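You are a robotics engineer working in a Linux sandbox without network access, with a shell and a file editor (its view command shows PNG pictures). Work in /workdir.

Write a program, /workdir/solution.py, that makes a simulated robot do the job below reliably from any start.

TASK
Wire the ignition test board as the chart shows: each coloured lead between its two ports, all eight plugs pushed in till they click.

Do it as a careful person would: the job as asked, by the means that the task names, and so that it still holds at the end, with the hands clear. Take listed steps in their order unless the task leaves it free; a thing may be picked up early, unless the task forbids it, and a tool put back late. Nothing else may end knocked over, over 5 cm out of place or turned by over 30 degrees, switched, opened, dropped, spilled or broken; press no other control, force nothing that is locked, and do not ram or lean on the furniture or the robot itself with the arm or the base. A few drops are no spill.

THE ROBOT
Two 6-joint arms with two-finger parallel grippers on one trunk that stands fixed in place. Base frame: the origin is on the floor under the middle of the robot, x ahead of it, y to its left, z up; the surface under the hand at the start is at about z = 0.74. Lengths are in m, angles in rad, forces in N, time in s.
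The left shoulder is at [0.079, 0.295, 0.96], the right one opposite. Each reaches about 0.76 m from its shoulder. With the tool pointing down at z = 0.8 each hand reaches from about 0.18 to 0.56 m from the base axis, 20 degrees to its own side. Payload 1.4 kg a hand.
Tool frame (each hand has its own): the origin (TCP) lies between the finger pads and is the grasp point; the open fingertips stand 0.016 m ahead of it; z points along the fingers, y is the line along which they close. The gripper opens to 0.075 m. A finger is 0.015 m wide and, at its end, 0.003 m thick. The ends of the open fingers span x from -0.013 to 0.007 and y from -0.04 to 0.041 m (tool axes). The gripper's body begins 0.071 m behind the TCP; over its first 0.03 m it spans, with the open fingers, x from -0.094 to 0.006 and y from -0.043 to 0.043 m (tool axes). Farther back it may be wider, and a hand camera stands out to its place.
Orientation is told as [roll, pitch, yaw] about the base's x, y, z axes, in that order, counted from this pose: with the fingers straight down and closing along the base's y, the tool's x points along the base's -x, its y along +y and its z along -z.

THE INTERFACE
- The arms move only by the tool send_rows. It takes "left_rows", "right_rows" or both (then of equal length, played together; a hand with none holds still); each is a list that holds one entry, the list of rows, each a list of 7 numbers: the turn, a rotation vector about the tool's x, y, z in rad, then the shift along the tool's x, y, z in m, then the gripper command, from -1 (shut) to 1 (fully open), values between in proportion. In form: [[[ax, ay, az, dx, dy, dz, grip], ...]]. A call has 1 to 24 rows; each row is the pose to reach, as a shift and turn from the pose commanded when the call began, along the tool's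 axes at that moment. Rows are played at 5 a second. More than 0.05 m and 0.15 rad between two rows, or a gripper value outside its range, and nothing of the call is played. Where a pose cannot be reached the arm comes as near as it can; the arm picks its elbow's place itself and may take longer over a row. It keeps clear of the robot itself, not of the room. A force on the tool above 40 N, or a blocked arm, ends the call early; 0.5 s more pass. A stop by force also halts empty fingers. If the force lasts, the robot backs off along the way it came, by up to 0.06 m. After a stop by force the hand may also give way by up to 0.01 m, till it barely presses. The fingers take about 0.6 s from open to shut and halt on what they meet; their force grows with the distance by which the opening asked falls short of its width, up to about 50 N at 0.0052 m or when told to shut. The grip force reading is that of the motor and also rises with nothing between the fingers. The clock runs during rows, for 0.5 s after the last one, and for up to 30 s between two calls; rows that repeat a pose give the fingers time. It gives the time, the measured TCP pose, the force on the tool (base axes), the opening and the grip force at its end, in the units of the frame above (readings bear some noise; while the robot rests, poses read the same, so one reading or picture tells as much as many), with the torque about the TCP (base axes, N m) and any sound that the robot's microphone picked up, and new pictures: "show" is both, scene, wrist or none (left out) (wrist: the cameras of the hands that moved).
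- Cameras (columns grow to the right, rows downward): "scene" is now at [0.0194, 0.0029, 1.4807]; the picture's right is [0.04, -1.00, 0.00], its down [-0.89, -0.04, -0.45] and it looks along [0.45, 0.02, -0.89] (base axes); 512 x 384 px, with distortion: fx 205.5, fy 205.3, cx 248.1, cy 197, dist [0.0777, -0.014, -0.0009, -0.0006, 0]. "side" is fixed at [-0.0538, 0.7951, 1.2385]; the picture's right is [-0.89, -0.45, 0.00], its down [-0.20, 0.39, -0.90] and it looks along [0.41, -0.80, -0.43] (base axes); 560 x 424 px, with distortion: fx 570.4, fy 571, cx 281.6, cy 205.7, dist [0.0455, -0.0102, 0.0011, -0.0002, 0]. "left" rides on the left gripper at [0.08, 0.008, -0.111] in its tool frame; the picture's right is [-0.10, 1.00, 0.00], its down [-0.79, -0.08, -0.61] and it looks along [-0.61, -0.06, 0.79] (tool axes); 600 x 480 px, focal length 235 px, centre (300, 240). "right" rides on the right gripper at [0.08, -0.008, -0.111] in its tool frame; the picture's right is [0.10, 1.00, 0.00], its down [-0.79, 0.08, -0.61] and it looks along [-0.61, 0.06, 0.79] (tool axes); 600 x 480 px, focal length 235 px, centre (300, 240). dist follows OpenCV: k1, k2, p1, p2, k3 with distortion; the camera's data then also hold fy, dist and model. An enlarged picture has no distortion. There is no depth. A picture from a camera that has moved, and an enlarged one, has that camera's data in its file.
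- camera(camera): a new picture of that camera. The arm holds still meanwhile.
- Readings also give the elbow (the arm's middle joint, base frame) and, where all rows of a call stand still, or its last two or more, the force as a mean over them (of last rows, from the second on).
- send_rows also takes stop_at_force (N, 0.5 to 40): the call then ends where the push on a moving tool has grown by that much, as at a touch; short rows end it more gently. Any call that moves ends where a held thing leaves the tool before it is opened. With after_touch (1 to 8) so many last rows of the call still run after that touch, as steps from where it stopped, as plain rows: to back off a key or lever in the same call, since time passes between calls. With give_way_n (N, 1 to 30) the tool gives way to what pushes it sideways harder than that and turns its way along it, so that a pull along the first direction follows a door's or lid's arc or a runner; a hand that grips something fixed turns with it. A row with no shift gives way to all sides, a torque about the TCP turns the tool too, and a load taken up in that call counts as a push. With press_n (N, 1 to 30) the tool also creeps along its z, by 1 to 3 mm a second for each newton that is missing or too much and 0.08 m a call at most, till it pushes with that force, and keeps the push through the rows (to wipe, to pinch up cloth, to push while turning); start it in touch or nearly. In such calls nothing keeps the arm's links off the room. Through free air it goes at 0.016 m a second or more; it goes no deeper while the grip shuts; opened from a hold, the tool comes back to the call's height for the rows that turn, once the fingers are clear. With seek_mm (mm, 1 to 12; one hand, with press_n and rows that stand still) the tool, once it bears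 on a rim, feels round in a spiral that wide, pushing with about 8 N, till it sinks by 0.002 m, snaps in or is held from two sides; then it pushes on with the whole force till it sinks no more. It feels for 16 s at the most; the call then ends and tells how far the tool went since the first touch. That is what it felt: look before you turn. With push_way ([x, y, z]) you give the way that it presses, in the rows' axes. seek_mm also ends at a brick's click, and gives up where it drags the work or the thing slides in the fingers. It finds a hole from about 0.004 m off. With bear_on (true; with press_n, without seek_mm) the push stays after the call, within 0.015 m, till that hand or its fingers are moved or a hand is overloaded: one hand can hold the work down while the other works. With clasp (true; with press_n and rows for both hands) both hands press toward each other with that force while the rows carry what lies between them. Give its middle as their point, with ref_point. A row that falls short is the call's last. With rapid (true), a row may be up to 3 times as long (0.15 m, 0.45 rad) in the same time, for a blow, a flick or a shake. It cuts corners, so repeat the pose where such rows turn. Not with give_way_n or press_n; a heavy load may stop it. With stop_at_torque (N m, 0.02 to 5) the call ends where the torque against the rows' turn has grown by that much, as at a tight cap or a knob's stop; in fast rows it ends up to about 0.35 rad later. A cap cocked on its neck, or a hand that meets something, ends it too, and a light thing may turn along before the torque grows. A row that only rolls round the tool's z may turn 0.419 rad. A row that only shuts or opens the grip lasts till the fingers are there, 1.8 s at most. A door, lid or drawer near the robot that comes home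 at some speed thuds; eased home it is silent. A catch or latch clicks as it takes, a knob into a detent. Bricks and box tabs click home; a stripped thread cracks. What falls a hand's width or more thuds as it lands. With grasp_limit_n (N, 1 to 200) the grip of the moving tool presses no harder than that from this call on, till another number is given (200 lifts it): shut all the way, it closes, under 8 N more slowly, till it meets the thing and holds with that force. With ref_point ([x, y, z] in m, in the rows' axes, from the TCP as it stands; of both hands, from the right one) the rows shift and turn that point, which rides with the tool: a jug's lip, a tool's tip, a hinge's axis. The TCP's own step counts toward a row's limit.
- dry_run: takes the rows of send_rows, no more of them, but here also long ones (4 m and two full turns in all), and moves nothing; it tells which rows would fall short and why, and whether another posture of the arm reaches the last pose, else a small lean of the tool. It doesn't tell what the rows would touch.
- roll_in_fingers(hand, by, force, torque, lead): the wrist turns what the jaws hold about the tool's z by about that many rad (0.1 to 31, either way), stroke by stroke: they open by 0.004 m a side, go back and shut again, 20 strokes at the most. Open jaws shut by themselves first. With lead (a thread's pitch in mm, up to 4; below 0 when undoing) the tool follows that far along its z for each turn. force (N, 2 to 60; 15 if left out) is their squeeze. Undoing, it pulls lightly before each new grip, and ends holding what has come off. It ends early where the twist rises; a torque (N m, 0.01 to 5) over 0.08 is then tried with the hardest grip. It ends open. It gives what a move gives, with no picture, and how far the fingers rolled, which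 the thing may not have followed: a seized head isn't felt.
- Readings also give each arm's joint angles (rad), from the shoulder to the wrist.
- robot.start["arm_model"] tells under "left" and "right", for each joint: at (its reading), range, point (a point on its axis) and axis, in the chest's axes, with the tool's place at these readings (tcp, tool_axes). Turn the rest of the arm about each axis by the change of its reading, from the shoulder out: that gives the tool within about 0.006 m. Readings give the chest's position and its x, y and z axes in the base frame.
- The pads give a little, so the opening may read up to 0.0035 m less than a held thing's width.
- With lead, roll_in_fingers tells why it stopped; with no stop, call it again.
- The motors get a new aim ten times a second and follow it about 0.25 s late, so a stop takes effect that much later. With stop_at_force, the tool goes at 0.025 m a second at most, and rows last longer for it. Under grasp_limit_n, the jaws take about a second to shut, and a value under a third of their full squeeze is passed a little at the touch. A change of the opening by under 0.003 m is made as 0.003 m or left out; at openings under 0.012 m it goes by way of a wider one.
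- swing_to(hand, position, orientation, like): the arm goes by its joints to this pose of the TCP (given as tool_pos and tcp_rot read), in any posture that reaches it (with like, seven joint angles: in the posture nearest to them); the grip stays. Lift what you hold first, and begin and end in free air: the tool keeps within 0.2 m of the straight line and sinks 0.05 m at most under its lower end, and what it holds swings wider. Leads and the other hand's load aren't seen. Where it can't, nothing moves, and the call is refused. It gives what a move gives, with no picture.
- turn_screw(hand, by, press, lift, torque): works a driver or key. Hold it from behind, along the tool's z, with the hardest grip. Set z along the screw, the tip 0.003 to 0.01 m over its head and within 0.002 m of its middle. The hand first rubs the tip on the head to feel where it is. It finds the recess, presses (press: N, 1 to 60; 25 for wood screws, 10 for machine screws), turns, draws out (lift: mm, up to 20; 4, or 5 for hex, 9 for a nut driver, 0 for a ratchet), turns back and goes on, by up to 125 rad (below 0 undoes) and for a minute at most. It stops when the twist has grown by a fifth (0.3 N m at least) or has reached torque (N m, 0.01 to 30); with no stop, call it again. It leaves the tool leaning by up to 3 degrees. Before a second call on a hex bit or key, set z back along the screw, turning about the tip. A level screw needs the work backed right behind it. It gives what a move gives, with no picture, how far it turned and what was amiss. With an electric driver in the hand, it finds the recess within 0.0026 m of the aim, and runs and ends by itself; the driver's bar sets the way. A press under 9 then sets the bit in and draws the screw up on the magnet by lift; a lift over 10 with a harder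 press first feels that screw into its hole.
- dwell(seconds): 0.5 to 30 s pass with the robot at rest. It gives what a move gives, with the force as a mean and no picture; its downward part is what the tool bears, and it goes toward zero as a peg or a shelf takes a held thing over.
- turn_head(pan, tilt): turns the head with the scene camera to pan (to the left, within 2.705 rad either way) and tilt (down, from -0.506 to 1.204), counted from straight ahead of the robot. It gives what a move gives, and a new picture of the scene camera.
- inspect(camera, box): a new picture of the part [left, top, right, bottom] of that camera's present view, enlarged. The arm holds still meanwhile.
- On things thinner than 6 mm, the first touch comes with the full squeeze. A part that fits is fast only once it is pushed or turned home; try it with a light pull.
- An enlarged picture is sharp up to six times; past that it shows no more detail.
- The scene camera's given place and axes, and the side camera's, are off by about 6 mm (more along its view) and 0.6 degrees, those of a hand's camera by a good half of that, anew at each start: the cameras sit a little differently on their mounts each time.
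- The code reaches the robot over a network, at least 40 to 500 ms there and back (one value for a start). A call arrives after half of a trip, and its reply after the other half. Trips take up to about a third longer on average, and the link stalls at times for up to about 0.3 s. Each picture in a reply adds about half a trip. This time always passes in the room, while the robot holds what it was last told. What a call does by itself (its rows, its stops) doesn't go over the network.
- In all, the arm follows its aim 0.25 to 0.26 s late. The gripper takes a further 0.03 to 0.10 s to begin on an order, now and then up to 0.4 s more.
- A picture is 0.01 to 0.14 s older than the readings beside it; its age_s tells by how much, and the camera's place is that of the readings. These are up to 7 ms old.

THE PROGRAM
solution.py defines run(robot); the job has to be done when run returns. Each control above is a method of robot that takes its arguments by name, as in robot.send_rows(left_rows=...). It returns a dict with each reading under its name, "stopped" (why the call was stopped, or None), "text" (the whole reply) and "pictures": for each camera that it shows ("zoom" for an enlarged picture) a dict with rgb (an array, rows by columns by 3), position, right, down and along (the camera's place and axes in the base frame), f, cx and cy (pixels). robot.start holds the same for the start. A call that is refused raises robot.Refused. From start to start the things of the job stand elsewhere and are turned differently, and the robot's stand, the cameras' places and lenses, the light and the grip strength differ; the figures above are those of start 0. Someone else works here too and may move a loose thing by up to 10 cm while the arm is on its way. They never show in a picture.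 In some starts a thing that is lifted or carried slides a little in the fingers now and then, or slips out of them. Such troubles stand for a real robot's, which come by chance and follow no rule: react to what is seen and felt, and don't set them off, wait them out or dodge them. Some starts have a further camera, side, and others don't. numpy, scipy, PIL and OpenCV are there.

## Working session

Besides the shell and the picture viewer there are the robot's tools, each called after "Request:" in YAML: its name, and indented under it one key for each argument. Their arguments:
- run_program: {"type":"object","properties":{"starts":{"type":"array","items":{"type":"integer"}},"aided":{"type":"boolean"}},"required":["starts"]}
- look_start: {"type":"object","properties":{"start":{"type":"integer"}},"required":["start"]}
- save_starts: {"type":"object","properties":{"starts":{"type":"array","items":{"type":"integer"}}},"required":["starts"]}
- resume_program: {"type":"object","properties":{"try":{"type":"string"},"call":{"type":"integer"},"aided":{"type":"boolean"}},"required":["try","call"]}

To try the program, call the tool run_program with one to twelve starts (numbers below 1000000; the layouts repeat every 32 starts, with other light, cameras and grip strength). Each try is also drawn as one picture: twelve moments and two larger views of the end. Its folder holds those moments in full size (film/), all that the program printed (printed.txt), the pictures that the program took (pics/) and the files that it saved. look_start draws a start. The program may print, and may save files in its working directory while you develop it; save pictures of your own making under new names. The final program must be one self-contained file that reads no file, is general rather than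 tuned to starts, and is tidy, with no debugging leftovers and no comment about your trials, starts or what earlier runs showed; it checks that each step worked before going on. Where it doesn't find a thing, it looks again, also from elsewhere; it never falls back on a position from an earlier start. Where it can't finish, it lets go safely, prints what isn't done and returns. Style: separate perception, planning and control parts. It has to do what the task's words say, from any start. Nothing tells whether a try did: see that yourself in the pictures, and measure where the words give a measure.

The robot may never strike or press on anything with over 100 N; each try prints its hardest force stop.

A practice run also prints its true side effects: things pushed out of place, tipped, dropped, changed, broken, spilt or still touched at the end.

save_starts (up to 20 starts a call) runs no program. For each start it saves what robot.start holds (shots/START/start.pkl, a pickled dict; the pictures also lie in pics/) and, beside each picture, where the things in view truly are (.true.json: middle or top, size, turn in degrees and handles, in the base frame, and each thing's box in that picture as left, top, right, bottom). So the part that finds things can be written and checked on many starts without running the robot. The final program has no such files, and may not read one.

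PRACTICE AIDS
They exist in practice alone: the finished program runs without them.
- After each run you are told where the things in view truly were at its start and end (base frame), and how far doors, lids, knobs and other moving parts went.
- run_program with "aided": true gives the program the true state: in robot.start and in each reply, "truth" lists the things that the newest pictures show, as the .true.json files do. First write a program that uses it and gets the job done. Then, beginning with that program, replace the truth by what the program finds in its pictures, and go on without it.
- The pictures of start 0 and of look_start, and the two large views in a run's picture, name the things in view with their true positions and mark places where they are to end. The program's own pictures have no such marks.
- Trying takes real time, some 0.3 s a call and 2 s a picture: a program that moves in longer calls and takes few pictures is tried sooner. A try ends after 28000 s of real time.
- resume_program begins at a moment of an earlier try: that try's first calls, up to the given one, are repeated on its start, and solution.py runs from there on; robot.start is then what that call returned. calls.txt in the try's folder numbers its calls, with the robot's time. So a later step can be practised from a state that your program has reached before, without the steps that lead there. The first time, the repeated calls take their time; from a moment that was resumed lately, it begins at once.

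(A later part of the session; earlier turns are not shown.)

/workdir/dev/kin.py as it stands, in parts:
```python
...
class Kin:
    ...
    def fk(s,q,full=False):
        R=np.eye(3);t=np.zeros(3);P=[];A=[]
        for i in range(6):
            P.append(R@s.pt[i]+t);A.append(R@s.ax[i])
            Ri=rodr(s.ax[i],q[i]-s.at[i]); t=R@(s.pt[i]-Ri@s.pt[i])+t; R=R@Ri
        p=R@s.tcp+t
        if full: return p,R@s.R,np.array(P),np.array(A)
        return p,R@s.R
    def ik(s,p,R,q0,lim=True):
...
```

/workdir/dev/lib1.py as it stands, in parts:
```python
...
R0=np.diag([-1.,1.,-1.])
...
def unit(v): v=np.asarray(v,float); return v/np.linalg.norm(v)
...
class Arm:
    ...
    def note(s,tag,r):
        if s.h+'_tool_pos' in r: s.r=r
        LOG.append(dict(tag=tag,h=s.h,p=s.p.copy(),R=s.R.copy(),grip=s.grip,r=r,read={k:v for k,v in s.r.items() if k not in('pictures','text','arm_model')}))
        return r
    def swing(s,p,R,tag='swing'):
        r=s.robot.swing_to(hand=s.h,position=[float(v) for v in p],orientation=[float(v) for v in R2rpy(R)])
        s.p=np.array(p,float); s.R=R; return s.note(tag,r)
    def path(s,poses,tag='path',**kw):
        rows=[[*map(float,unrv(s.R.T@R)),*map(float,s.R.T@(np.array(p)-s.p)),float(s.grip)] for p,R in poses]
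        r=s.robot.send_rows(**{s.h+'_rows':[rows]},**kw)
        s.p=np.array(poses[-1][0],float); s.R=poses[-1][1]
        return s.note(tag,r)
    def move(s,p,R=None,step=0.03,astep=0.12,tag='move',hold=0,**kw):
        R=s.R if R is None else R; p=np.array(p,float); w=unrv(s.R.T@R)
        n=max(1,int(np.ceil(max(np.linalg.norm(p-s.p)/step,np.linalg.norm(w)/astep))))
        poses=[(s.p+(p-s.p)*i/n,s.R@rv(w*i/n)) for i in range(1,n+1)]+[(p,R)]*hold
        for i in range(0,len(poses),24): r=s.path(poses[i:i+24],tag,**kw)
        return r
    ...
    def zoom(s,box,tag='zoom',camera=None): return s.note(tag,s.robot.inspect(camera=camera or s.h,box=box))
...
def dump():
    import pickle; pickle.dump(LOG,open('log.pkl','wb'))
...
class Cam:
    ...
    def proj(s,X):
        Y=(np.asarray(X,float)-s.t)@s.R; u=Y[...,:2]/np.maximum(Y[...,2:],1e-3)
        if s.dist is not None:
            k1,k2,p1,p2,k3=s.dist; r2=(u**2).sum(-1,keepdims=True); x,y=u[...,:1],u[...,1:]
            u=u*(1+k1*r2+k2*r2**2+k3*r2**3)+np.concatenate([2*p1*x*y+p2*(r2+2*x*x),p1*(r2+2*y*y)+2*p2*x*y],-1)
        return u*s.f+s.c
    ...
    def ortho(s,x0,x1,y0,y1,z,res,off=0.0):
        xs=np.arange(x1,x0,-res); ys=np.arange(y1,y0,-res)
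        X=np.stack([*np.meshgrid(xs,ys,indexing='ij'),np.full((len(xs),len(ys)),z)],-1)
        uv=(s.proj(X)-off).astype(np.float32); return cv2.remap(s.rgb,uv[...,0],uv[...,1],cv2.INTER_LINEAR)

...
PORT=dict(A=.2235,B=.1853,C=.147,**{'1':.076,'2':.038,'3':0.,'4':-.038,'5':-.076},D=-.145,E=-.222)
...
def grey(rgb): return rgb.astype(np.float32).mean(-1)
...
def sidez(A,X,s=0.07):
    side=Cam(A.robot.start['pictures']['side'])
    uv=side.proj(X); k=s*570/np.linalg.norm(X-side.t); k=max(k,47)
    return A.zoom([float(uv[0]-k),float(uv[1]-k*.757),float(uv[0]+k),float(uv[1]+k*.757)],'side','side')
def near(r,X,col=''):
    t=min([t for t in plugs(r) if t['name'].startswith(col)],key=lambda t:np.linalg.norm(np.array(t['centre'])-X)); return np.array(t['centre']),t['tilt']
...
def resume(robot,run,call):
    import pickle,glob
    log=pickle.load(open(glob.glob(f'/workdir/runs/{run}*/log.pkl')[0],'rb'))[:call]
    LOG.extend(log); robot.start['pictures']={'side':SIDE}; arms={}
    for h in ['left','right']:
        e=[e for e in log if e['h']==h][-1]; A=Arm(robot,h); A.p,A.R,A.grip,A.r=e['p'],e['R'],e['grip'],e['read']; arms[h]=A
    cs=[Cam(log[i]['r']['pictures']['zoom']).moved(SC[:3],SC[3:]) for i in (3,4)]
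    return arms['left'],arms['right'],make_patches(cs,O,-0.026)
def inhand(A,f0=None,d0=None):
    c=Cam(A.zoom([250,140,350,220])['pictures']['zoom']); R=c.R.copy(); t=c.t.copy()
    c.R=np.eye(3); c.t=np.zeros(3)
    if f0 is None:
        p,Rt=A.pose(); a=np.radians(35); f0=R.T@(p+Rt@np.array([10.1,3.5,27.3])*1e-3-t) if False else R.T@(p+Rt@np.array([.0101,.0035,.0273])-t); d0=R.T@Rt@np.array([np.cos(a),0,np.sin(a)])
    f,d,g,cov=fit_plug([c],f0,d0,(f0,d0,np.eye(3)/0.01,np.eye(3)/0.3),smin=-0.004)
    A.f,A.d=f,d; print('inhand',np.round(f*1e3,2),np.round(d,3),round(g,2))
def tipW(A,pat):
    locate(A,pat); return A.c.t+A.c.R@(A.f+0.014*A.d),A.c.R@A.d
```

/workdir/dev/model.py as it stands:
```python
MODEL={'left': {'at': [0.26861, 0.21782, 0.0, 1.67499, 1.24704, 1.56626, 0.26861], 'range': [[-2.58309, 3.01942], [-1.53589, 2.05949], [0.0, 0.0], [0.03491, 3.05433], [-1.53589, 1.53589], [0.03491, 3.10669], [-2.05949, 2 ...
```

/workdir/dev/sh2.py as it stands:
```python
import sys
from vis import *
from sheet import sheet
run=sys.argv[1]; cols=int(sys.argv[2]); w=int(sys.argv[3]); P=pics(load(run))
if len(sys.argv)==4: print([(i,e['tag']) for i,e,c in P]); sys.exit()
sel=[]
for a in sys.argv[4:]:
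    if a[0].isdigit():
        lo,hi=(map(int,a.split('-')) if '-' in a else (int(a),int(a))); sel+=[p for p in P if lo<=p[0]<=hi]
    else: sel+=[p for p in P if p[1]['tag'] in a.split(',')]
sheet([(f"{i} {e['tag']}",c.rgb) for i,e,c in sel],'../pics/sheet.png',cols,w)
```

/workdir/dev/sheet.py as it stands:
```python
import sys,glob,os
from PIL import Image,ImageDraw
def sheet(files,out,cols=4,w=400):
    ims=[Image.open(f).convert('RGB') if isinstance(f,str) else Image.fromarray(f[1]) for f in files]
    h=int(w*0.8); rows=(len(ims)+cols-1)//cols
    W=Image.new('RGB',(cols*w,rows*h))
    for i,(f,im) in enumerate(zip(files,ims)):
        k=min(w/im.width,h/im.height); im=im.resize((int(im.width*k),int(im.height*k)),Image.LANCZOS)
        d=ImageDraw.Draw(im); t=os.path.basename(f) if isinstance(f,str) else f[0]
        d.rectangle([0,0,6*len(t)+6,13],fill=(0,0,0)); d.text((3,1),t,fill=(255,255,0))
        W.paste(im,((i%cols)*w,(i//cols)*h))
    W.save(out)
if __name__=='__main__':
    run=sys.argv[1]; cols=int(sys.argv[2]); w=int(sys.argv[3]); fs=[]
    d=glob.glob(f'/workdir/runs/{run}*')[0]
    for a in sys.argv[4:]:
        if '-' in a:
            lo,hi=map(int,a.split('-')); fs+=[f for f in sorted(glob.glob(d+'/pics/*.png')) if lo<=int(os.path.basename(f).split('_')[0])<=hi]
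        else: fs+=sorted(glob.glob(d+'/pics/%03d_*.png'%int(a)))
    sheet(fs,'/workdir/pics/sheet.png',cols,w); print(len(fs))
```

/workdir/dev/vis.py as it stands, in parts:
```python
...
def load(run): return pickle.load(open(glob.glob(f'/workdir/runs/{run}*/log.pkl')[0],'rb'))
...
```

View /workdir/start0/pics/000_scene.png

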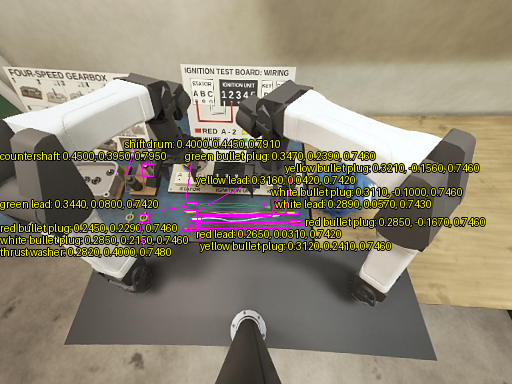

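```bash
cd /workdir/dev; cat > t8.py <<'E'
import pickle,glob,numpy as np
from kin import *
from model import MODEL
np.set_printoptions(precision=2,suppress=True,linewidth=200)
K=Kin(MODEL['left'],np.array([0,0,.96]))
log=pickle.load(open('../runs/012_start0/log.pkl','rb'))
E=[];T=[]
for i,e in enumerate(log):
    if e['h']!='left' or e['tag'] not in('move','grip','swing'): continue
    r=e['read']; q=np.array(r['left_joint angles'])[J]
    qc,err=K.ik(e['p'],e['R'],q)
    p,R,P,A=K.fk(q,True)
    Jm=np.vstack([np.cross(A,p-P).T,A.T])
    tau=Jm.T@np.r_[r['left_ft_force'],r['left_wrist_torque']]
    print(i,e['tag'],np.round((q-qc)*1e3),tau,r['left_ft_force'],r['left_wrist_torque'], round(err*1e3,2))
    E.append(q-qc);T.append(tau)
E=np.array(E);T=np.array(T)
for j in range(6):
    print(j,np.polyfit(E[:,j],T[:,j],1))
print(log[-3]['r']['text'] if 'text' in log[-3]['r'] else None)
print(log[60]['r']['text'])
E
python3 t8.py
```

```text
0 swing [-3. 11.  0. -4.  7.  1.] [ 0.05  0.28  0.32  0.03 -0.04  0.06] [-0.2, -0.5, -1.2] [0.05, 0.0, 0.04] 0.0
5 grip [-1.  4.  0. -4.  3.  3.] [ 0.15 -0.02 -0.22 -0.21 -0.09 -0.01] [0.9, 0.0, 0.1] [-0.01, -0.03, -0.01] 0.01
6 move [  2. -10.  10.   2.  -7.  10.] [-0.07  0.1   0.33  0.2  -0.04  0.03] [-0.7, 0.6, 0.2] [0.01, 0.01, 0.01] 0.0
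7 move [  0. -11.   2.   2.  -5.   8.] [ 0.01 -0.19 -0.05  0.14  0.06 -0.03] [0.1, -0.1, 1.0] [0.01, 0.05, 0.0] 0.0
9 move [ 7. -8. 11.  3. -3.  4.] [-0.04 -0.15  0.2   0.28  0.05  0.03] [-0.5, 0.3, 1.3] [0.01, 0.01, 0.02] 0.0
11 move [ 4. -2.  2.  4. -1. -1.] [-0.05 -0.16  0.18  0.27  0.08  0.01] [-0.4, 0.4, 1.3] [0.0, 0.01, 0.0] 0.0
13 move [  4. -30.  -2.  45.   1.  -1.] [ 0.68 -1.92 -0.07  0.83  0.08  0.13] [-3.1, -1.0, 8.2] [-0.48, -0.17, -0.13] 0.0
14 grip [  4. -30.  -5.  43.   8.   4.] [-0.04 -1.31 -0.1   0.73  0.36  0.04] [-0.3, 0.1, 6.0] [-0.13, 0.02, 0.05] 0.0
15 move [ 2.  9. -6. -2. 10.  3.] [ 0.01  0.3   0.14 -0.17 -0.08 -0.01] [-0.2, 0.3, -1.4] [-0.03, -0.05, -0.06] 0.0
16 move [ -2.  -4.  -3.  10.  -0. -10.] [ 0.04 -0.25 -0.37 -0.17  0.01 -0.02] [0.5, -0.3, 0.6] [0.05, 0.02, 0.02] 0.0
17 move [2. 9. 6. 0. 6. 2.] [ 0.21  0.73  0.53  0.29 -0.02  0.01] [0.3, -0.8, -2.3] [0.05, -0.03, 0.05] 0.0
20 move [ 4. -5.  7.  6.  5.  3.] [ 0.16  0.16  0.75  0.36 -0.07 -0.  ] [-2.2, 0.1, 0.5] [0.05, 0.05, -0.01] 0.0
22 move [ 2. -1.  1. -3.  5. -2.] [ 0.25 -0.51 -0.28 -0.16 -0.09 -0.05] [-0.6, -0.5, 1.8] [0.1, 0.04, -0.02] 0.01
24 move [ 3.  1.  2. -1.  5. -2.] [ 0.17  0.78  0.6   0.32 -0.08  0.03] [0.1, -0.4, -2.5] [-0.07, -0.06, -0.03] 0.01
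26 move [-1.  6.  4.  0. -2. -4.] [-0.27  0.17 -0.25 -0.03  0.17  0.02] [1.5, 0.2, -0.8] [0.02, 0.09, 0.07] 0.0
28 move [-1.  5.  5.  6.  1. -6.] [-0.43  0.17  0.04  0.05  0.2  -0.1 ] [0.6, 1.2, -0.6] [0.02, 0.01, -0.05] 0.0
34 move [-7. -5.  4.  4. -4. -7.] [ 0.01 -0.49 -0.63 -0.28  0.01  0.02] [0.8, -0.3, 1.3] [0.03, 0.08, 0.03] 0.0
36 move [-5. -4.  1.  4. -5. -7.] [-0.04 -0.07 -0.02 -0.01  0.03 -0.05] [-0.1, 0.2, 0.3] [0.04, 0.01, -0.02] 0.0
38 move [-3. -0. -3.  5. -4. -7.] [-0.22  0.02 -0.06 -0.    0.1  -0.03] [0.4, 0.5, -0.1] [0.01, 0.03, 0.0] 0.0
40 move [-5. -4. -5. 11. -4. -7.] [ 0.01 -0.25 -0.09 -0.07 -0.02 -0.01] [-0.4, 0.1, 0.9] [0.01, 0.01, -0.01] 0.0
42 move [-5. -4. -4.  7. -4. -7.] [ 0.06 -0.48 -0.56 -0.26 -0.04  0.02] [0.6, -0.3, 1.3] [0.01, 0.07, 0.0] 0.0
44 move [-3. -4. -6. 10. -4. -5.] [-0.37 -0.1  -0.03 -0.02  0.16 -0.07] [0.0, 1.1, 0.4] [0.02, 0.01, -0.03] 0.0
46 move [-5. -2. -4.  6. -4. -5.] [-0.01 -0.12  0.06  0.02 -0.02 -0.  ] [-0.5, 0.2, 0.7] [0.01, 0.05, -0.02] 0.0
48 move [-3. -4. -3.  8. -4. -5.] [ 0.03  0.18  0.27  0.15 -0.01  0.01] [-0.4, 0.0, -0.2] [0.02, 0.05, 0.0] 0.0
50 move [-4. -9. -4. 13. -4. -5.] [-0.38 -1.04  0.39 -0.02  0.08 -0.02] [-4.0, 2.0, 5.0] [0.04, 0.09, 0.0] 0.0
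52 move [ -4. -18.  -1.  14.  -4.  -5.] [-0.45 -2.15 -0.14 -0.4   0.06 -0.04] [-5.1, 2.5, 8.9] [0.08, 0.18, -0.02] 0.0
54 move [ -6. -23.   3.  12.  -4.  -5.] [-0.36 -1.1  -0.35 -0.3   0.14 -0.  ] [-1.6, 1.2, 4.2] [0.06, 0.11, 0.06] 0.0
56 move [ -5. -22.   4.   5.  -3.  -6.] [-0.43 -1.54  0.29 -0.19  0.1  -0.02] [-4.9, 2.3, 6.9] [0.06, 0.11, 0.02] 0.0
60 move [ -5. -23.   3.   2.  -5.  -6.] [-0.05 -1.77  0.29 -0.22 -0.11  0.06] [-5.6, 1.4, 8.0] [0.05, 0.19, 0.02] 0.0
62 move [ -5. -17.   4.  -2.  -3.  -6.] [-0.41 -1.4   0.27 -0.18  0.07 -0.03] [-4.3, 2.2, 6.3] [0.04, 0.12, -0.02] 0.0
64 move [ -5. -24.   3.   4.  -3.  -6.] [-0.36 -1.26  1.24  0.2   0.02 -0.04] [-7.2, 2.8, 7.4] [0.09, 0.19, -0.04] 0.0
66 move [ -5. -27.   3.   4.  -5.  -6.] [-0.23 -2.3   0.63 -0.27 -0.08  0.02] [-7.9, 2.5, 10.6] [0.07, 0.18, 0.0] 0.0
68 move [ -7. -32.   7.  -3.  -5.  -6.] [-0.35 -2.5   0.89 -0.26 -0.02  0.02] [-9.2, 3.0, 11.8] [0.1, 0.19, 0.04] 0.0
70 move [ -5. -40.   7.   4.  -5.  -6.] [-0.23 -2.59  0.72 -0.36 -0.1   0.03] [-8.9, 2.7, 11.8] [0.06, 0.16, 0.01] 0.0
72 move [ -5. -42.  11.  -9.  -5.  -4.] [-0.29 -2.78  1.05 -0.34 -0.1   0.05] [-10.4, 3.2, 13.0] [0.06, 0.17, 0.02] 0.0
74 move [ -5. -48.  13.  -9.  -5.  -4.] [-0.31 -3.56  1.39 -0.49 -0.16  0.01] [-13.5, 4.1, 16.5] [0.08, 0.13, -0.02] 0.0
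76 move [ -5. -54.  15. -10.  -6.  -4.] [-0.55 -4.08  2.1  -0.48 -0.12  0.04] [-17.2, 5.5, 19.4] [0.04, 0.05, 0.03] 0.0
78 move [ -5. -52.  24. -31.  -5.  -2.] [-0.59 -4.3   2.26 -0.6  -0.14  0.03] [-18.1, 5.9, 20.5] [0.03, 0.05, 0.0] 0.0
80 move [ -5. -58.  24. -29.  -6.  -2.] [-0.79 -4.27  2.91 -0.43 -0.1   0.05] [-20.1, 6.9, 21.3] [0.0, 0.05, 0.01] 0.0
82 move [ -5. -62.  31. -41.  -6.  -1.] [-0.8  -4.64  2.16 -0.83 -0.07  0.04] [-18.4, 6.5, 21.6] [0.0, 0.05, 0.02] 0.0
84 move [ -7. -67.  31. -42. -12.  -1.] [-0.45 -4.7   3.7  -0.49 -0.35  0.07] [-23.9, 7.0, 23.9] [-0.01, -0.03, -0.03] 0.0
86 move [ -7. -73.  34. -45. -12.  -1.] [-0.66 -5.15  3.58 -0.73 -0.26  0.07] [-24.5, 7.6, 25.4] [-0.01, -0.05, 0.01] 0.0
90 move [ -7. -58.  34. -62. -12.  -1.] [-1.03 -4.07  3.12 -0.57 -0.02 -0.02] [-20.3, 7.7, 20.0] [-0.07, -0.22, -0.02] 0.0
92 move [ -9. -43.  34. -74. -13.  -1.] [-0.41 -2.44  2.85 -0.2  -0.15  0.03] [-15.9, 4.8, 12.7] [-0.12, -0.44, 0.03] 0.0
94 move [ -9. -32.  29. -72. -13.  -1.] [-0.62 -1.85  2.2  -0.16  0.    0.01] [-12.2, 4.5, 9.4] [-0.16, -0.45, 0.03] 0.0
96 move [ -9. -25.  25. -68. -13.  -1.] [-0.23 -0.98  1.4  -0.08 -0.07  0.  ] [-7.5, 2.4, 4.9] [-0.14, -0.42, 0.0] 0.0
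98 move [ -9. -17.  20. -64. -13.  -1.] [-0.55 -1.    0.97 -0.18  0.07 -0.07] [-5.9, 3.0, 4.4] [-0.13, -0.39, -0.04] 0.0
100 move [ -5. -11.  14. -53.  -6.   1.] [-0.47 -0.39  1.01  0.04  0.09 -0.08] [-4.5, 2.5, 2.1] [-0.12, -0.37, -0.05] 0.0
102 move [ -3.  -4.  12. -49.  -3.  -1.] [-0.14  0.2   0.32  0.    0.03 -0.07] [-0.8, 0.7, -1.2] [-0.1, -0.35, -0.05] 0.0
104 move [ -3.   2.   0. -30.  -3.  -1.] [-0.4   0.5   0.49  0.12  0.15 -0.04] [-0.5, 1.2, -2.2] [-0.14, -0.37, 0.0] 0.0
106 move [  0.  10.  -2. -29.   4.  -1.] [-0.16  1.34 -0.16  0.13  0.16 -0.1 ] [3.9, -0.4, -6.3] [-0.06, -0.3, -0.03] 0.0
108 move [  0.  17.  -9. -18.   4.  -1.] [-0.19  1.13 -0.52 -0.02  0.15 -0.08] [4.7, -0.5, -5.8] [-0.07, -0.21, -0.04] 0.0
0 [49.62 -0.07]
1 [71.92  0.11]
2 [82.65  0.08]
3 [ 5.52 -0.04]
4 [7.43 0.02]
5 [1.41 0.  ]
t: 107.3
left_tool_pos: [0.425, 0.2132, 0.8095]
left_tcp_rot: [-0.031, -0.978, -0.318]
left_ft_force: [4.7, -0.5, -5.8]
left_wrist_torque: [-0.07, -0.21, -0.04]
left_grip_width: 0.0102
left_grip_force: 50.3
left_joint angles: [0.178, 0.309, 0.0, 2.658, -0.798, 1.424, -0.079]
left_elbow: [0.1591, 0.282, 1.211]
right_tool_pos: [0.3017, -0.4227, 0.9996]
right_tcp_rot: [-0.014, 0.0, 0.0]
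right_ft_force: [0.4, 0.6, 0.0]
right_wrist_torque: [-0.06, 0.0, 0.03]
right_grip_width: 0.075
right_grip_force: 0.0
right_joint angles: [-0.398, 0.145, 0.0, 1.593, 1.398, 1.585, -0.398]
right_elbow: [0.1129, -0.3218, 1.2209]
left joints allow a turn about the tool's z of: [1.92, -2.094]
chest position: [0.0001, -0.0001, 0.96]
chest axes: [[1.0, 0.0, -0.0002], [0.0, 1.0, 0.0], [0.0002, 0.0, 1.0]]
head pan, tilt: [0.082, 1.1]
t: 64.9
left_tool_pos: [0.4227, 0.2146, 0.8124]
left_tcp_rot: [-0.029, -0.986, -0.323]
left_ft_force: [-5.6, 1.4, 8.0]
left_wrist_torque: [0.05, 0.19, 0.02]
left_grip_width: 0.0102
left_grip_force: 50.2
left_joint angles: [0.173, 0.291, 0.0, 2.672, -0.801, 1.415, -0.084]
left_elbow: [0.1551, 0.2841, 1.213]
right_tool_pos: [0.3021, -0.4232, 0.9994]
right_tcp_rot: [-0.017, 0.0, 0.0]
right_ft_force: [0.0, -0.6, 0.8]
right_wrist_torque: [-0.07, 0.01, 0.01]
right_grip_width: 0.075
right_grip_force: 0.1
right_joint angles: [-0.398, 0.145, 0.0, 1.593, 1.396, 1.587, -0.398]
right_elbow: [0.1138, -0.3231, 1.221]
left joints allow a turn about the tool's z of: [1.92, -2.094]
chest position: [-0.0004, 0.0001, 0.96]
chest axes: [[1.0, 0.0, 0.0002], [0.0, 1.0, 0.0], [-0.0002, 0.0, 1.0]]
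head pan, tilt: [0.082, 1.1]
```

```bash
cd /workdir; cat > dev/e8.py <<'E'
KP=np.array([80,80,80,10,10,10.])
def loaded(A,p,R,F,at):
    q,_=A.K.ik(p,R,A.q()); pp,RR,P,Ax=A.K.fk(q,True)
    tau=np.cross(Ax,pp+at-P)@np.array(F,float)
    return A.K.fk(q+tau/KP)
def run(robot):
  try:
    np.set_printoptions(precision=2,suppress=True,linewidth=200)
    L,Rr,pat=resume(robot,'011',60); X=O+[0,PORT['C'],0]
    L.f=np.array([2.63,-29.61,151.5])*1e-3; L.d=unit([-0.075,-1,-0.03])
    def rep(tag):
        txt=[l for l in L.r.get('text','').split('\n') if not l.startswith(('left_','right_','chest','head','t:','left joints'))]
        t,d=tipW(L,pat); q=L.q(); qc,_=L.K.ik(L.p,L.R,q)
        print(tag,'tip',(t-X)*1e3,'tilt',np.degrees(d[:2]),'F',L.r['left_ft_force'],'e',np.round((q-qc)*1e3),txt,L.r['stopped']); return t
    rep('s')
    p,R=L.K.fk(L.q()); at=R@np.array([0.001,0,0.015])+[0,0,-0.02]
    for i,F in enumerate([4,7,10,13,16,20,24,28]):
        pc,Rc=loaded(L,p-[0,0,min(0.002*(i+1),0.01)],R,[0,0,-F],at)
        r=L.move(pc,Rc,step=0.01,astep=0.03); txt=r['text']; t=rep(F)
        if i==0: print([k for k in r])
        if 'click' in txt: print(txt); break
    inhand(L,L.f,L.d); print(near(sidez(L,X),X,'white'))
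    p,R=L.K.fk(L.q())
    for F in [0,-4,-8,0]:
        pc,Rc=loaded(L,p,R,[0,0,-F],at)
        r=L.move(pc,Rc,step=0.01,astep=0.03); t=rep(F)
    print(near(sidez(L,X),X,'white'))
  finally: dump()
E
cat dev/lib1.py dev/e8.py > solution.py
```

```text
(no output)
```

Request:
resume_program:
  try: "011_start0"
  call: 60
  aided: true

```text
start 0: the program ran to its end; ended at 101 s after 29 calls; force stops 0; side effects: ig white lead a is still touched; picture: runs/013_start0/film.png
truly, at the start (base frame, m): red lead middle [0.265, 0.031, 0.742]; red bullet plug middle [0.245, 0.229, 0.746], turned 7.0 degrees; red bullet plug middle [0.285, -0.167, 0.746], turned -174.0 degrees; white lead middle [0.289, 0.057, 0.743]; white bullet plug middle [0.285, 0.215, 0.746], turned 178.0 degrees; white bullet plug middle [0.311, -0.1, 0.746], turned 13.0 degrees; yellow lead middle [0.316, 0.042, 0.742]; yellow bullet plug middle [0.312, 0.241, 0.746], turned 155.0 degrees; yellow bullet plug middle [0.321, -0.156, 0.746], turned 179.0 degrees; green lead middle [0.344, 0.08, 0.742]; green bullet plug middle [0.347, 0.239, 0.746], turned 0.0 degrees; green bullet plug middle [0.341, -0.079, 0.746], turned 13.0 degrees; countershaft middle [0.45, 0.395, 0.795], turned 90.0 degrees; case dowel middle [0.34, 0.4, 0.754], turned 90.0 degrees; thrust washer middle [0.282, 0.4, 0.748], turned 90.0 degrees; shift drum middle [0.4, 0.445, 0.791], turned 90.0 degrees
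truly, at the end (base frame, m): red lead middle [0.265, 0.031, 0.742]; red bullet plug middle [0.245, 0.229, 0.746], turned 7.0 degrees; red bullet plug middle [0.285, -0.167, 0.746], turned -174.0 degrees; white lead middle [0.429, 0.146, 0.891]; white bullet plug middle [0.491, 0.199, 0.886], turned -177.0 degrees; white bullet plug middle [0.388, 0.138, 0.761], turned -81.0 degrees; yellow lead middle [0.315, 0.043, 0.742]; yellow bullet plug middle [0.312, 0.242, 0.746], turned 177.0 degrees; yellow bullet plug middle [0.321, -0.156, 0.746], turned 170.0 degrees; green lead middle [0.345, 0.08, 0.742]; green bullet plug middle [0.347, 0.239, 0.746], turned 0.0 degrees; green bullet plug middle [0.341, -0.079, 0.746], turned 161.0 degrees; countershaft middle [0.45, 0.395, 0.795], turned 90.0 degrees; blue work t-shirt middle [0.418, -0.357, 0.783], its own corners (two of the hem, then the upper outer ends) [[0.535, -0.391, 0.742], [0.465, -0.25, 0.742], [0.414, -0.279, 0.749], [0.443, -0.399, 0.741]], the middle of its top edge [0.351, -0.253, 0.745], 12% lying open; main shaft middle [0.5, 0.445, 0.803], turned 90.0 degrees; shift drum middle [0.4, 0.445, 0.791], turned 90.0 degrees
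s tip [ 0.32  0.42 -3.97] tilt [ 2.25 -0.39] F [-4.9, 2.3, 6.9] e [ -5. -22.   4.   5.  -3.  -6.] [''] None
4 tip [ 0.12  0.5  -6.81] tilt [ 2.18 -0.31] F [4.3, -1.5, -0.4] e [ -0. -17. -13. -67.  -1.   0.] [] None
['stopped', 'text', 't', 'left_tool_pos', 'left_tcp_rot', 'left_ft_force', 'left_wrist_torque', 'left_grip_width', 'left_grip_force', 'left_joint angles', 'left_elbow', 'right_tool_pos', 'right_tcp_rot', 'right_ft_force', 'right_wrist_torque', 'right_grip_width', 'right_grip_force', 'right_joint angles', 'right_elbow', "left joints allow a turn about the tool's z of", 'chest position', 'chest axes', 'head pan, tilt', 'truth', 'pictures']
7 tip [ 0.17  0.56 -8.1 ] tilt [ 1.83 -0.3 ] F [2.1, 0.0, 5.1] e [   2.  -34.  -27. -113.   -2.    2.] [] None
10 tip [ 0.19  0.5  -9.5 ] tilt [ 2.63 -0.33] F [-1.3, 1.4, 12.7] e [   3.  -44.  -27. -189.   -4.    3.] [] None
13 tip [  0.3    0.39 -10.29] tilt [ 2.84 -0.39] F [-1.7, 0.4, 13.1] e [   2.  -62.  -35. -236.  -11.   -2.] [] None
16 tip [  0.38   0.39 -14.16] tilt [ 2.43 -0.47] F [2.7, -0.5, -2.8] e [  -2.  -72.  -51. -303.  -25.   -1.] ['heard: snap', 'stops so far: 1', 'stopped in row 3 (left hand): the arm was blocked; the commanded pose is now the measured one'] stopped in row 3 (left hand): the arm was blocked; the commanded pose is now the measured one
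20 tip [  0.25   0.48 -14.23] tilt [ 2.13 -0.34] F [-1.4, 0.3, 5.1] e [  -7.  -88.  -67. -370.  -34.   -6.] ['stops so far: 1'] None
24 tip [  0.35   0.47 -14.33] tilt [ 2.12 -0.29] F [-3.4, 1.0, 12.5] e [  -4. -105.  -80. -440.  -34.   -5.] ['stops so far: 1'] None
28 tip [  0.5    0.4  -14.32] tilt [ 2.19 -0.32] F [-4.0, 0.6, 15.9] e [  -4. -123.  -97. -500.  -41.   -7.] ['stops so far: 1'] None
inhand [  2.42 -29.65 151.03] [-0.09 -0.99 -0.09] 0.41
(array([0.43, 0.21, 0.79]), 1)
0 tip [ -4.72   1.91 -12.39] tilt [-1.07  0.48] F [2.5, -1.2, -14.7] e [ -3. -30.  14. -18.  -4.   4.] ['stops so far: 1'] None
no reg
-4 tip [ -4.72   1.91 -12.39] tilt [-1.07  0.48] F [0.3, -0.1, 1.3] e [  -3. -103.  -25. -261.  -15.    9.] ['heard: pop', 'stops so far: 1'] None
no reg
-8 tip [ -4.72   1.91 -12.39] tilt [-1.07  0.48] F [0.1, -1.4, -1.9] e [  -3.  -97.  -10. -267.  -17.   11.] ['stops so far: 1'] None
no reg
0 tip [ -4.72   1.91 -12.39] tilt [-1.07  0.48] F [0.2, 0.6, 1.0] e [  -3.  -89.  -27. -290.  -25.    7.] ['stops so far: 1'] None
(array([0.39, 0.14, 0.76]), 15)
```

```bash
cd /workdir/dev; python3 sh2.py 013 3 500; python3 sh2.py 013 3 520 3-4 8 12 18 19 21 59 
```

```text
[(2, 'head'), (3, 'scene'), (4, 'scene'), (8, 'cam'), (10, 'cam'), (12, 'cam'), (18, 'cam'), (19, 'cam'), (21, 'cam'), (23, 'cam'), (25, 'cam'), (27, 'cam'), (29, 'cam'), (30, 'zoom'), (31, 'side'), (32, 'zoom'), (33, 'cam'), (35, 'cam'), (37, 'cam'), (39, 'cam'), (41, 'cam'), (43, 'cam'), (45, 'cam'), (47, 'cam'), (49, 'cam'), (51, 'cam'), (53, 'cam'), (55, 'cam'), (57, 'cam'), (58, 'zoom'), (59, 'side'), (60, 'cam'), (62, 'cam'), (64, 'cam'), (66, 'cam'), (68, 'cam'), (70, 'cam'), (72, 'cam'), (74, 'cam'), (76, 'cam'), (77, 'zoom'), (78, 'side'), (81, 'cam'), (83, 'cam'), (85, 'cam'), (87, 'cam'),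 (88, 'side')]
```

View /workdir/pics/sheet.png

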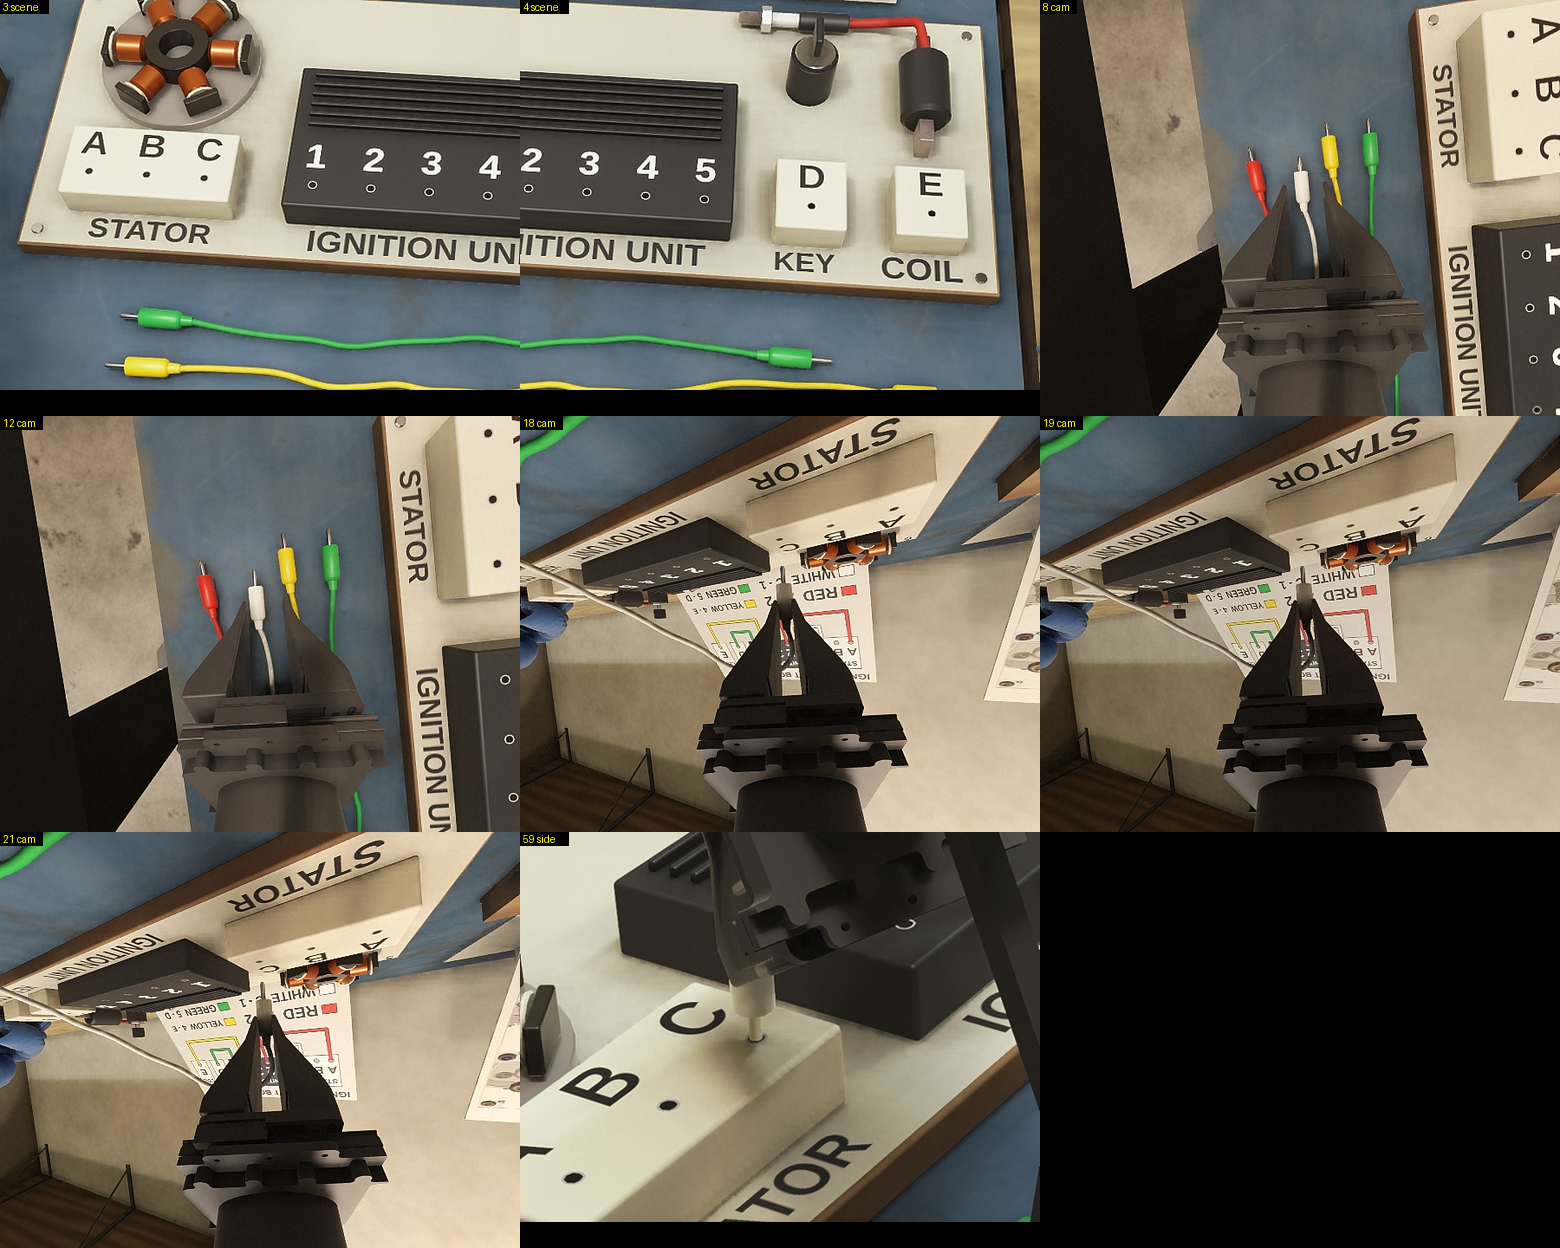

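```bash
cd /workdir/dev; python3 sh2.py 013 1 1024 2; ls ../runs/003_start2/pics ../runs/004_start0/pics | head -40; python3 - <<'E'
import json,glob,numpy as np
for n in range(32):
    T=json.load(open(f'/workdir/shots/{n}/pics/000_scene.true.json'))
    T=T if isinstance(T,list) else T['things']
    c=[t for t in T if 'wiring' in t['name']]
    z=sorted({t['centre'][2] for t in T if 'plug' in t['name']})
    print(n,[{k:v for k,v in t.items() if k not in('name',)} for t in c][:1],z) if n<4 else print(n,[t['centre'] for t in c],z)
E
```

```text
../runs/003_start2/pics:
000_left.json
000_left.png
000_right.json
000_right.png
000_scene.json
000_scene.png
000_side.json
000_side.png

../runs/004_start0/pics:
000_left.json
000_left.png
000_right.json
000_right.png
000_scene.json
000_scene.png
000_side.json
000_side.png
003_scene.json
003_scene.png
004_zoom.json
004_zoom.png
005_zoom.json
005_zoom.png
006_zoom.json
006_zoom.png
007_zoom.json
007_zoom.png
009_left.json
009_left.png
010_zoom.json
010_zoom.png
013_left.json
013_left.png
014_zoom.json
014_zoom.png
0 [] [0.746]
1 [] [0.746]
2 [] [0.746]
3 [] [0.746]
4 [] [0.746]
5 [] [0.746]
6 [] [0.746]
7 [] [0.746]
8 [] [0.746]
9 [] [0.746]
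10 [] [0.746]
11 [] [0.746]
12 [] [0.746]
13 [] [0.746]
14 [] [0.746]
15 [] [0.746]
16 [] [0.746]
17 [] [0.746]
18 [] [0.746]
19 [] [0.746]
20 [] [0.746]
21 [] [0.746]
22 [] [0.746]
23 [] [0.746]
24 [] [0.746]
25 [] [0.746]
26 [] [0.746]
27 [] [0.746]
28 [] [0.746]
29 [] [0.746]
30 [] [0.746]
31 [] [0.746]
```

View /workdir/pics/sheet.png

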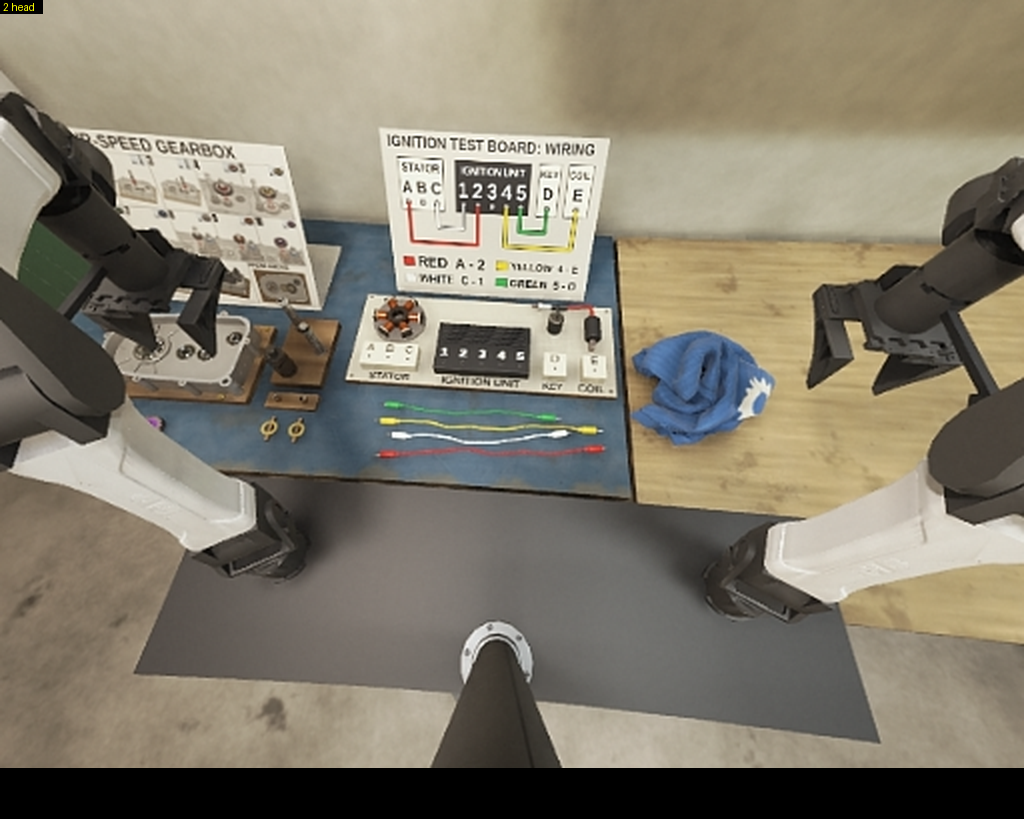

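```bash
cd /workdir; cat > dev/e9.py <<'E'
def rough_board(c):
    res=0.004; x0,x1,y0,y1=0.15,0.95,-0.7,0.7
    im=grey(c.ortho(x0,x1,y0,y1,0.77,res,0.5))
    xs=np.arange(0.17,-0.085,-res); ys=np.arange(0.26,-0.26,-res); X,Y=np.meshgrid(xs,ys,indexing='ij')
    T=np.where(X<-0.048,0.4,1.0); T[(X>-0.02)&(X<0.095)&(abs(Y)<0.094)]=0
    S=cv2.matchTemplate(im,T.astype(np.float32),cv2.TM_CCOEFF_NORMED); i,j=np.unravel_index(S.argmax(),S.shape)
    return np.array([x1-i*res-0.17,y1-j*res-0.26,0.78]),S.max()
def run(robot):
  try:
    L=Arm(robot,'left'); Rr=Arm(robot,'right')
    L.swing([0.26,0.47,1.0],R0); Rr.swing([0.26,-0.47,1.0],R0)
    c=Cam(L.note('head',robot.turn_head(pan=0.0,tilt=1.05))['pictures']['scene'])
    O,s=rough_board(c); print(O,s)
    def z(X,w,tag):
        uv=c.proj(X); L.zoom([float(uv[0]-w),float(uv[1]-w*.75),float(uv[0]+w),float(uv[1]+w*.75)],tag,'scene')
    k=c.f[0]/205
    z(O+[0.27,0,0.11],70*k,'chart')
    for y in (0.12,-0.12): z(O+[-0.0,y,0],max(42.7*k,42.7),'board')
    for y in (0.13,-0.15): z(O+[-0.13,y,-0.04],max(46*k,42.7),'leads')
  finally: dump()
E
cat dev/lib1.py dev/e9.py > solution.py; python3 - <<'E'
import sys,pickle,glob
sys.path.insert(0,'/workdir')
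import solution as S, numpy as np
for n in range(0,32,2):
    st=pickle.load(open(f'/workdir/shots/{n}/start.pkl','rb'))
    print(n,S.rough_board(S.Cam(st['pictures']['scene'])))
E
```

```text
0 (array([0.688, 0.4  , 0.78 ]), np.float32(0.5372726))
2 (array([ 0.768, -0.156,  0.78 ]), np.float32(0.5626511))
4 (array([0.768, 0.132, 0.78 ]), np.float32(0.58561957))
6 (array([0.72 , 0.124, 0.78 ]), np.float32(0.5303116))
8 (array([0.676, 0.38 , 0.78 ]), np.float32(0.5463973))
10 (array([0.712, 0.232, 0.78 ]), np.float32(0.5519523))
12 (array([ 0.672, -0.18 ,  0.78 ]), np.float32(0.55793315))
14 (array([0.528, 0.012, 0.78 ]), np.float32(0.54108375))
16 (array([ 0.704, -0.192,  0.78 ]), np.float32(0.5298564))
18 (array([ 0.636, -0.148,  0.78 ]), np.float32(0.53337336))
20 (array([ 0.78 , -0.152,  0.78 ]), np.float32(0.5465943))
22 (array([0.752, 0.192, 0.78 ]), np.float32(0.54292125))
24 (array([ 0.724, -0.276,  0.78 ]), np.float32(0.5459213))
26 (array([ 0.772, -0.108,  0.78 ]), np.float32(0.563889))
28 (array([ 0.632, -0.04 ,  0.78 ]), np.float32(0.6068251))
30 (array([ 0.688, -0.148,  0.78 ]), np.float32(0.56333864))
```

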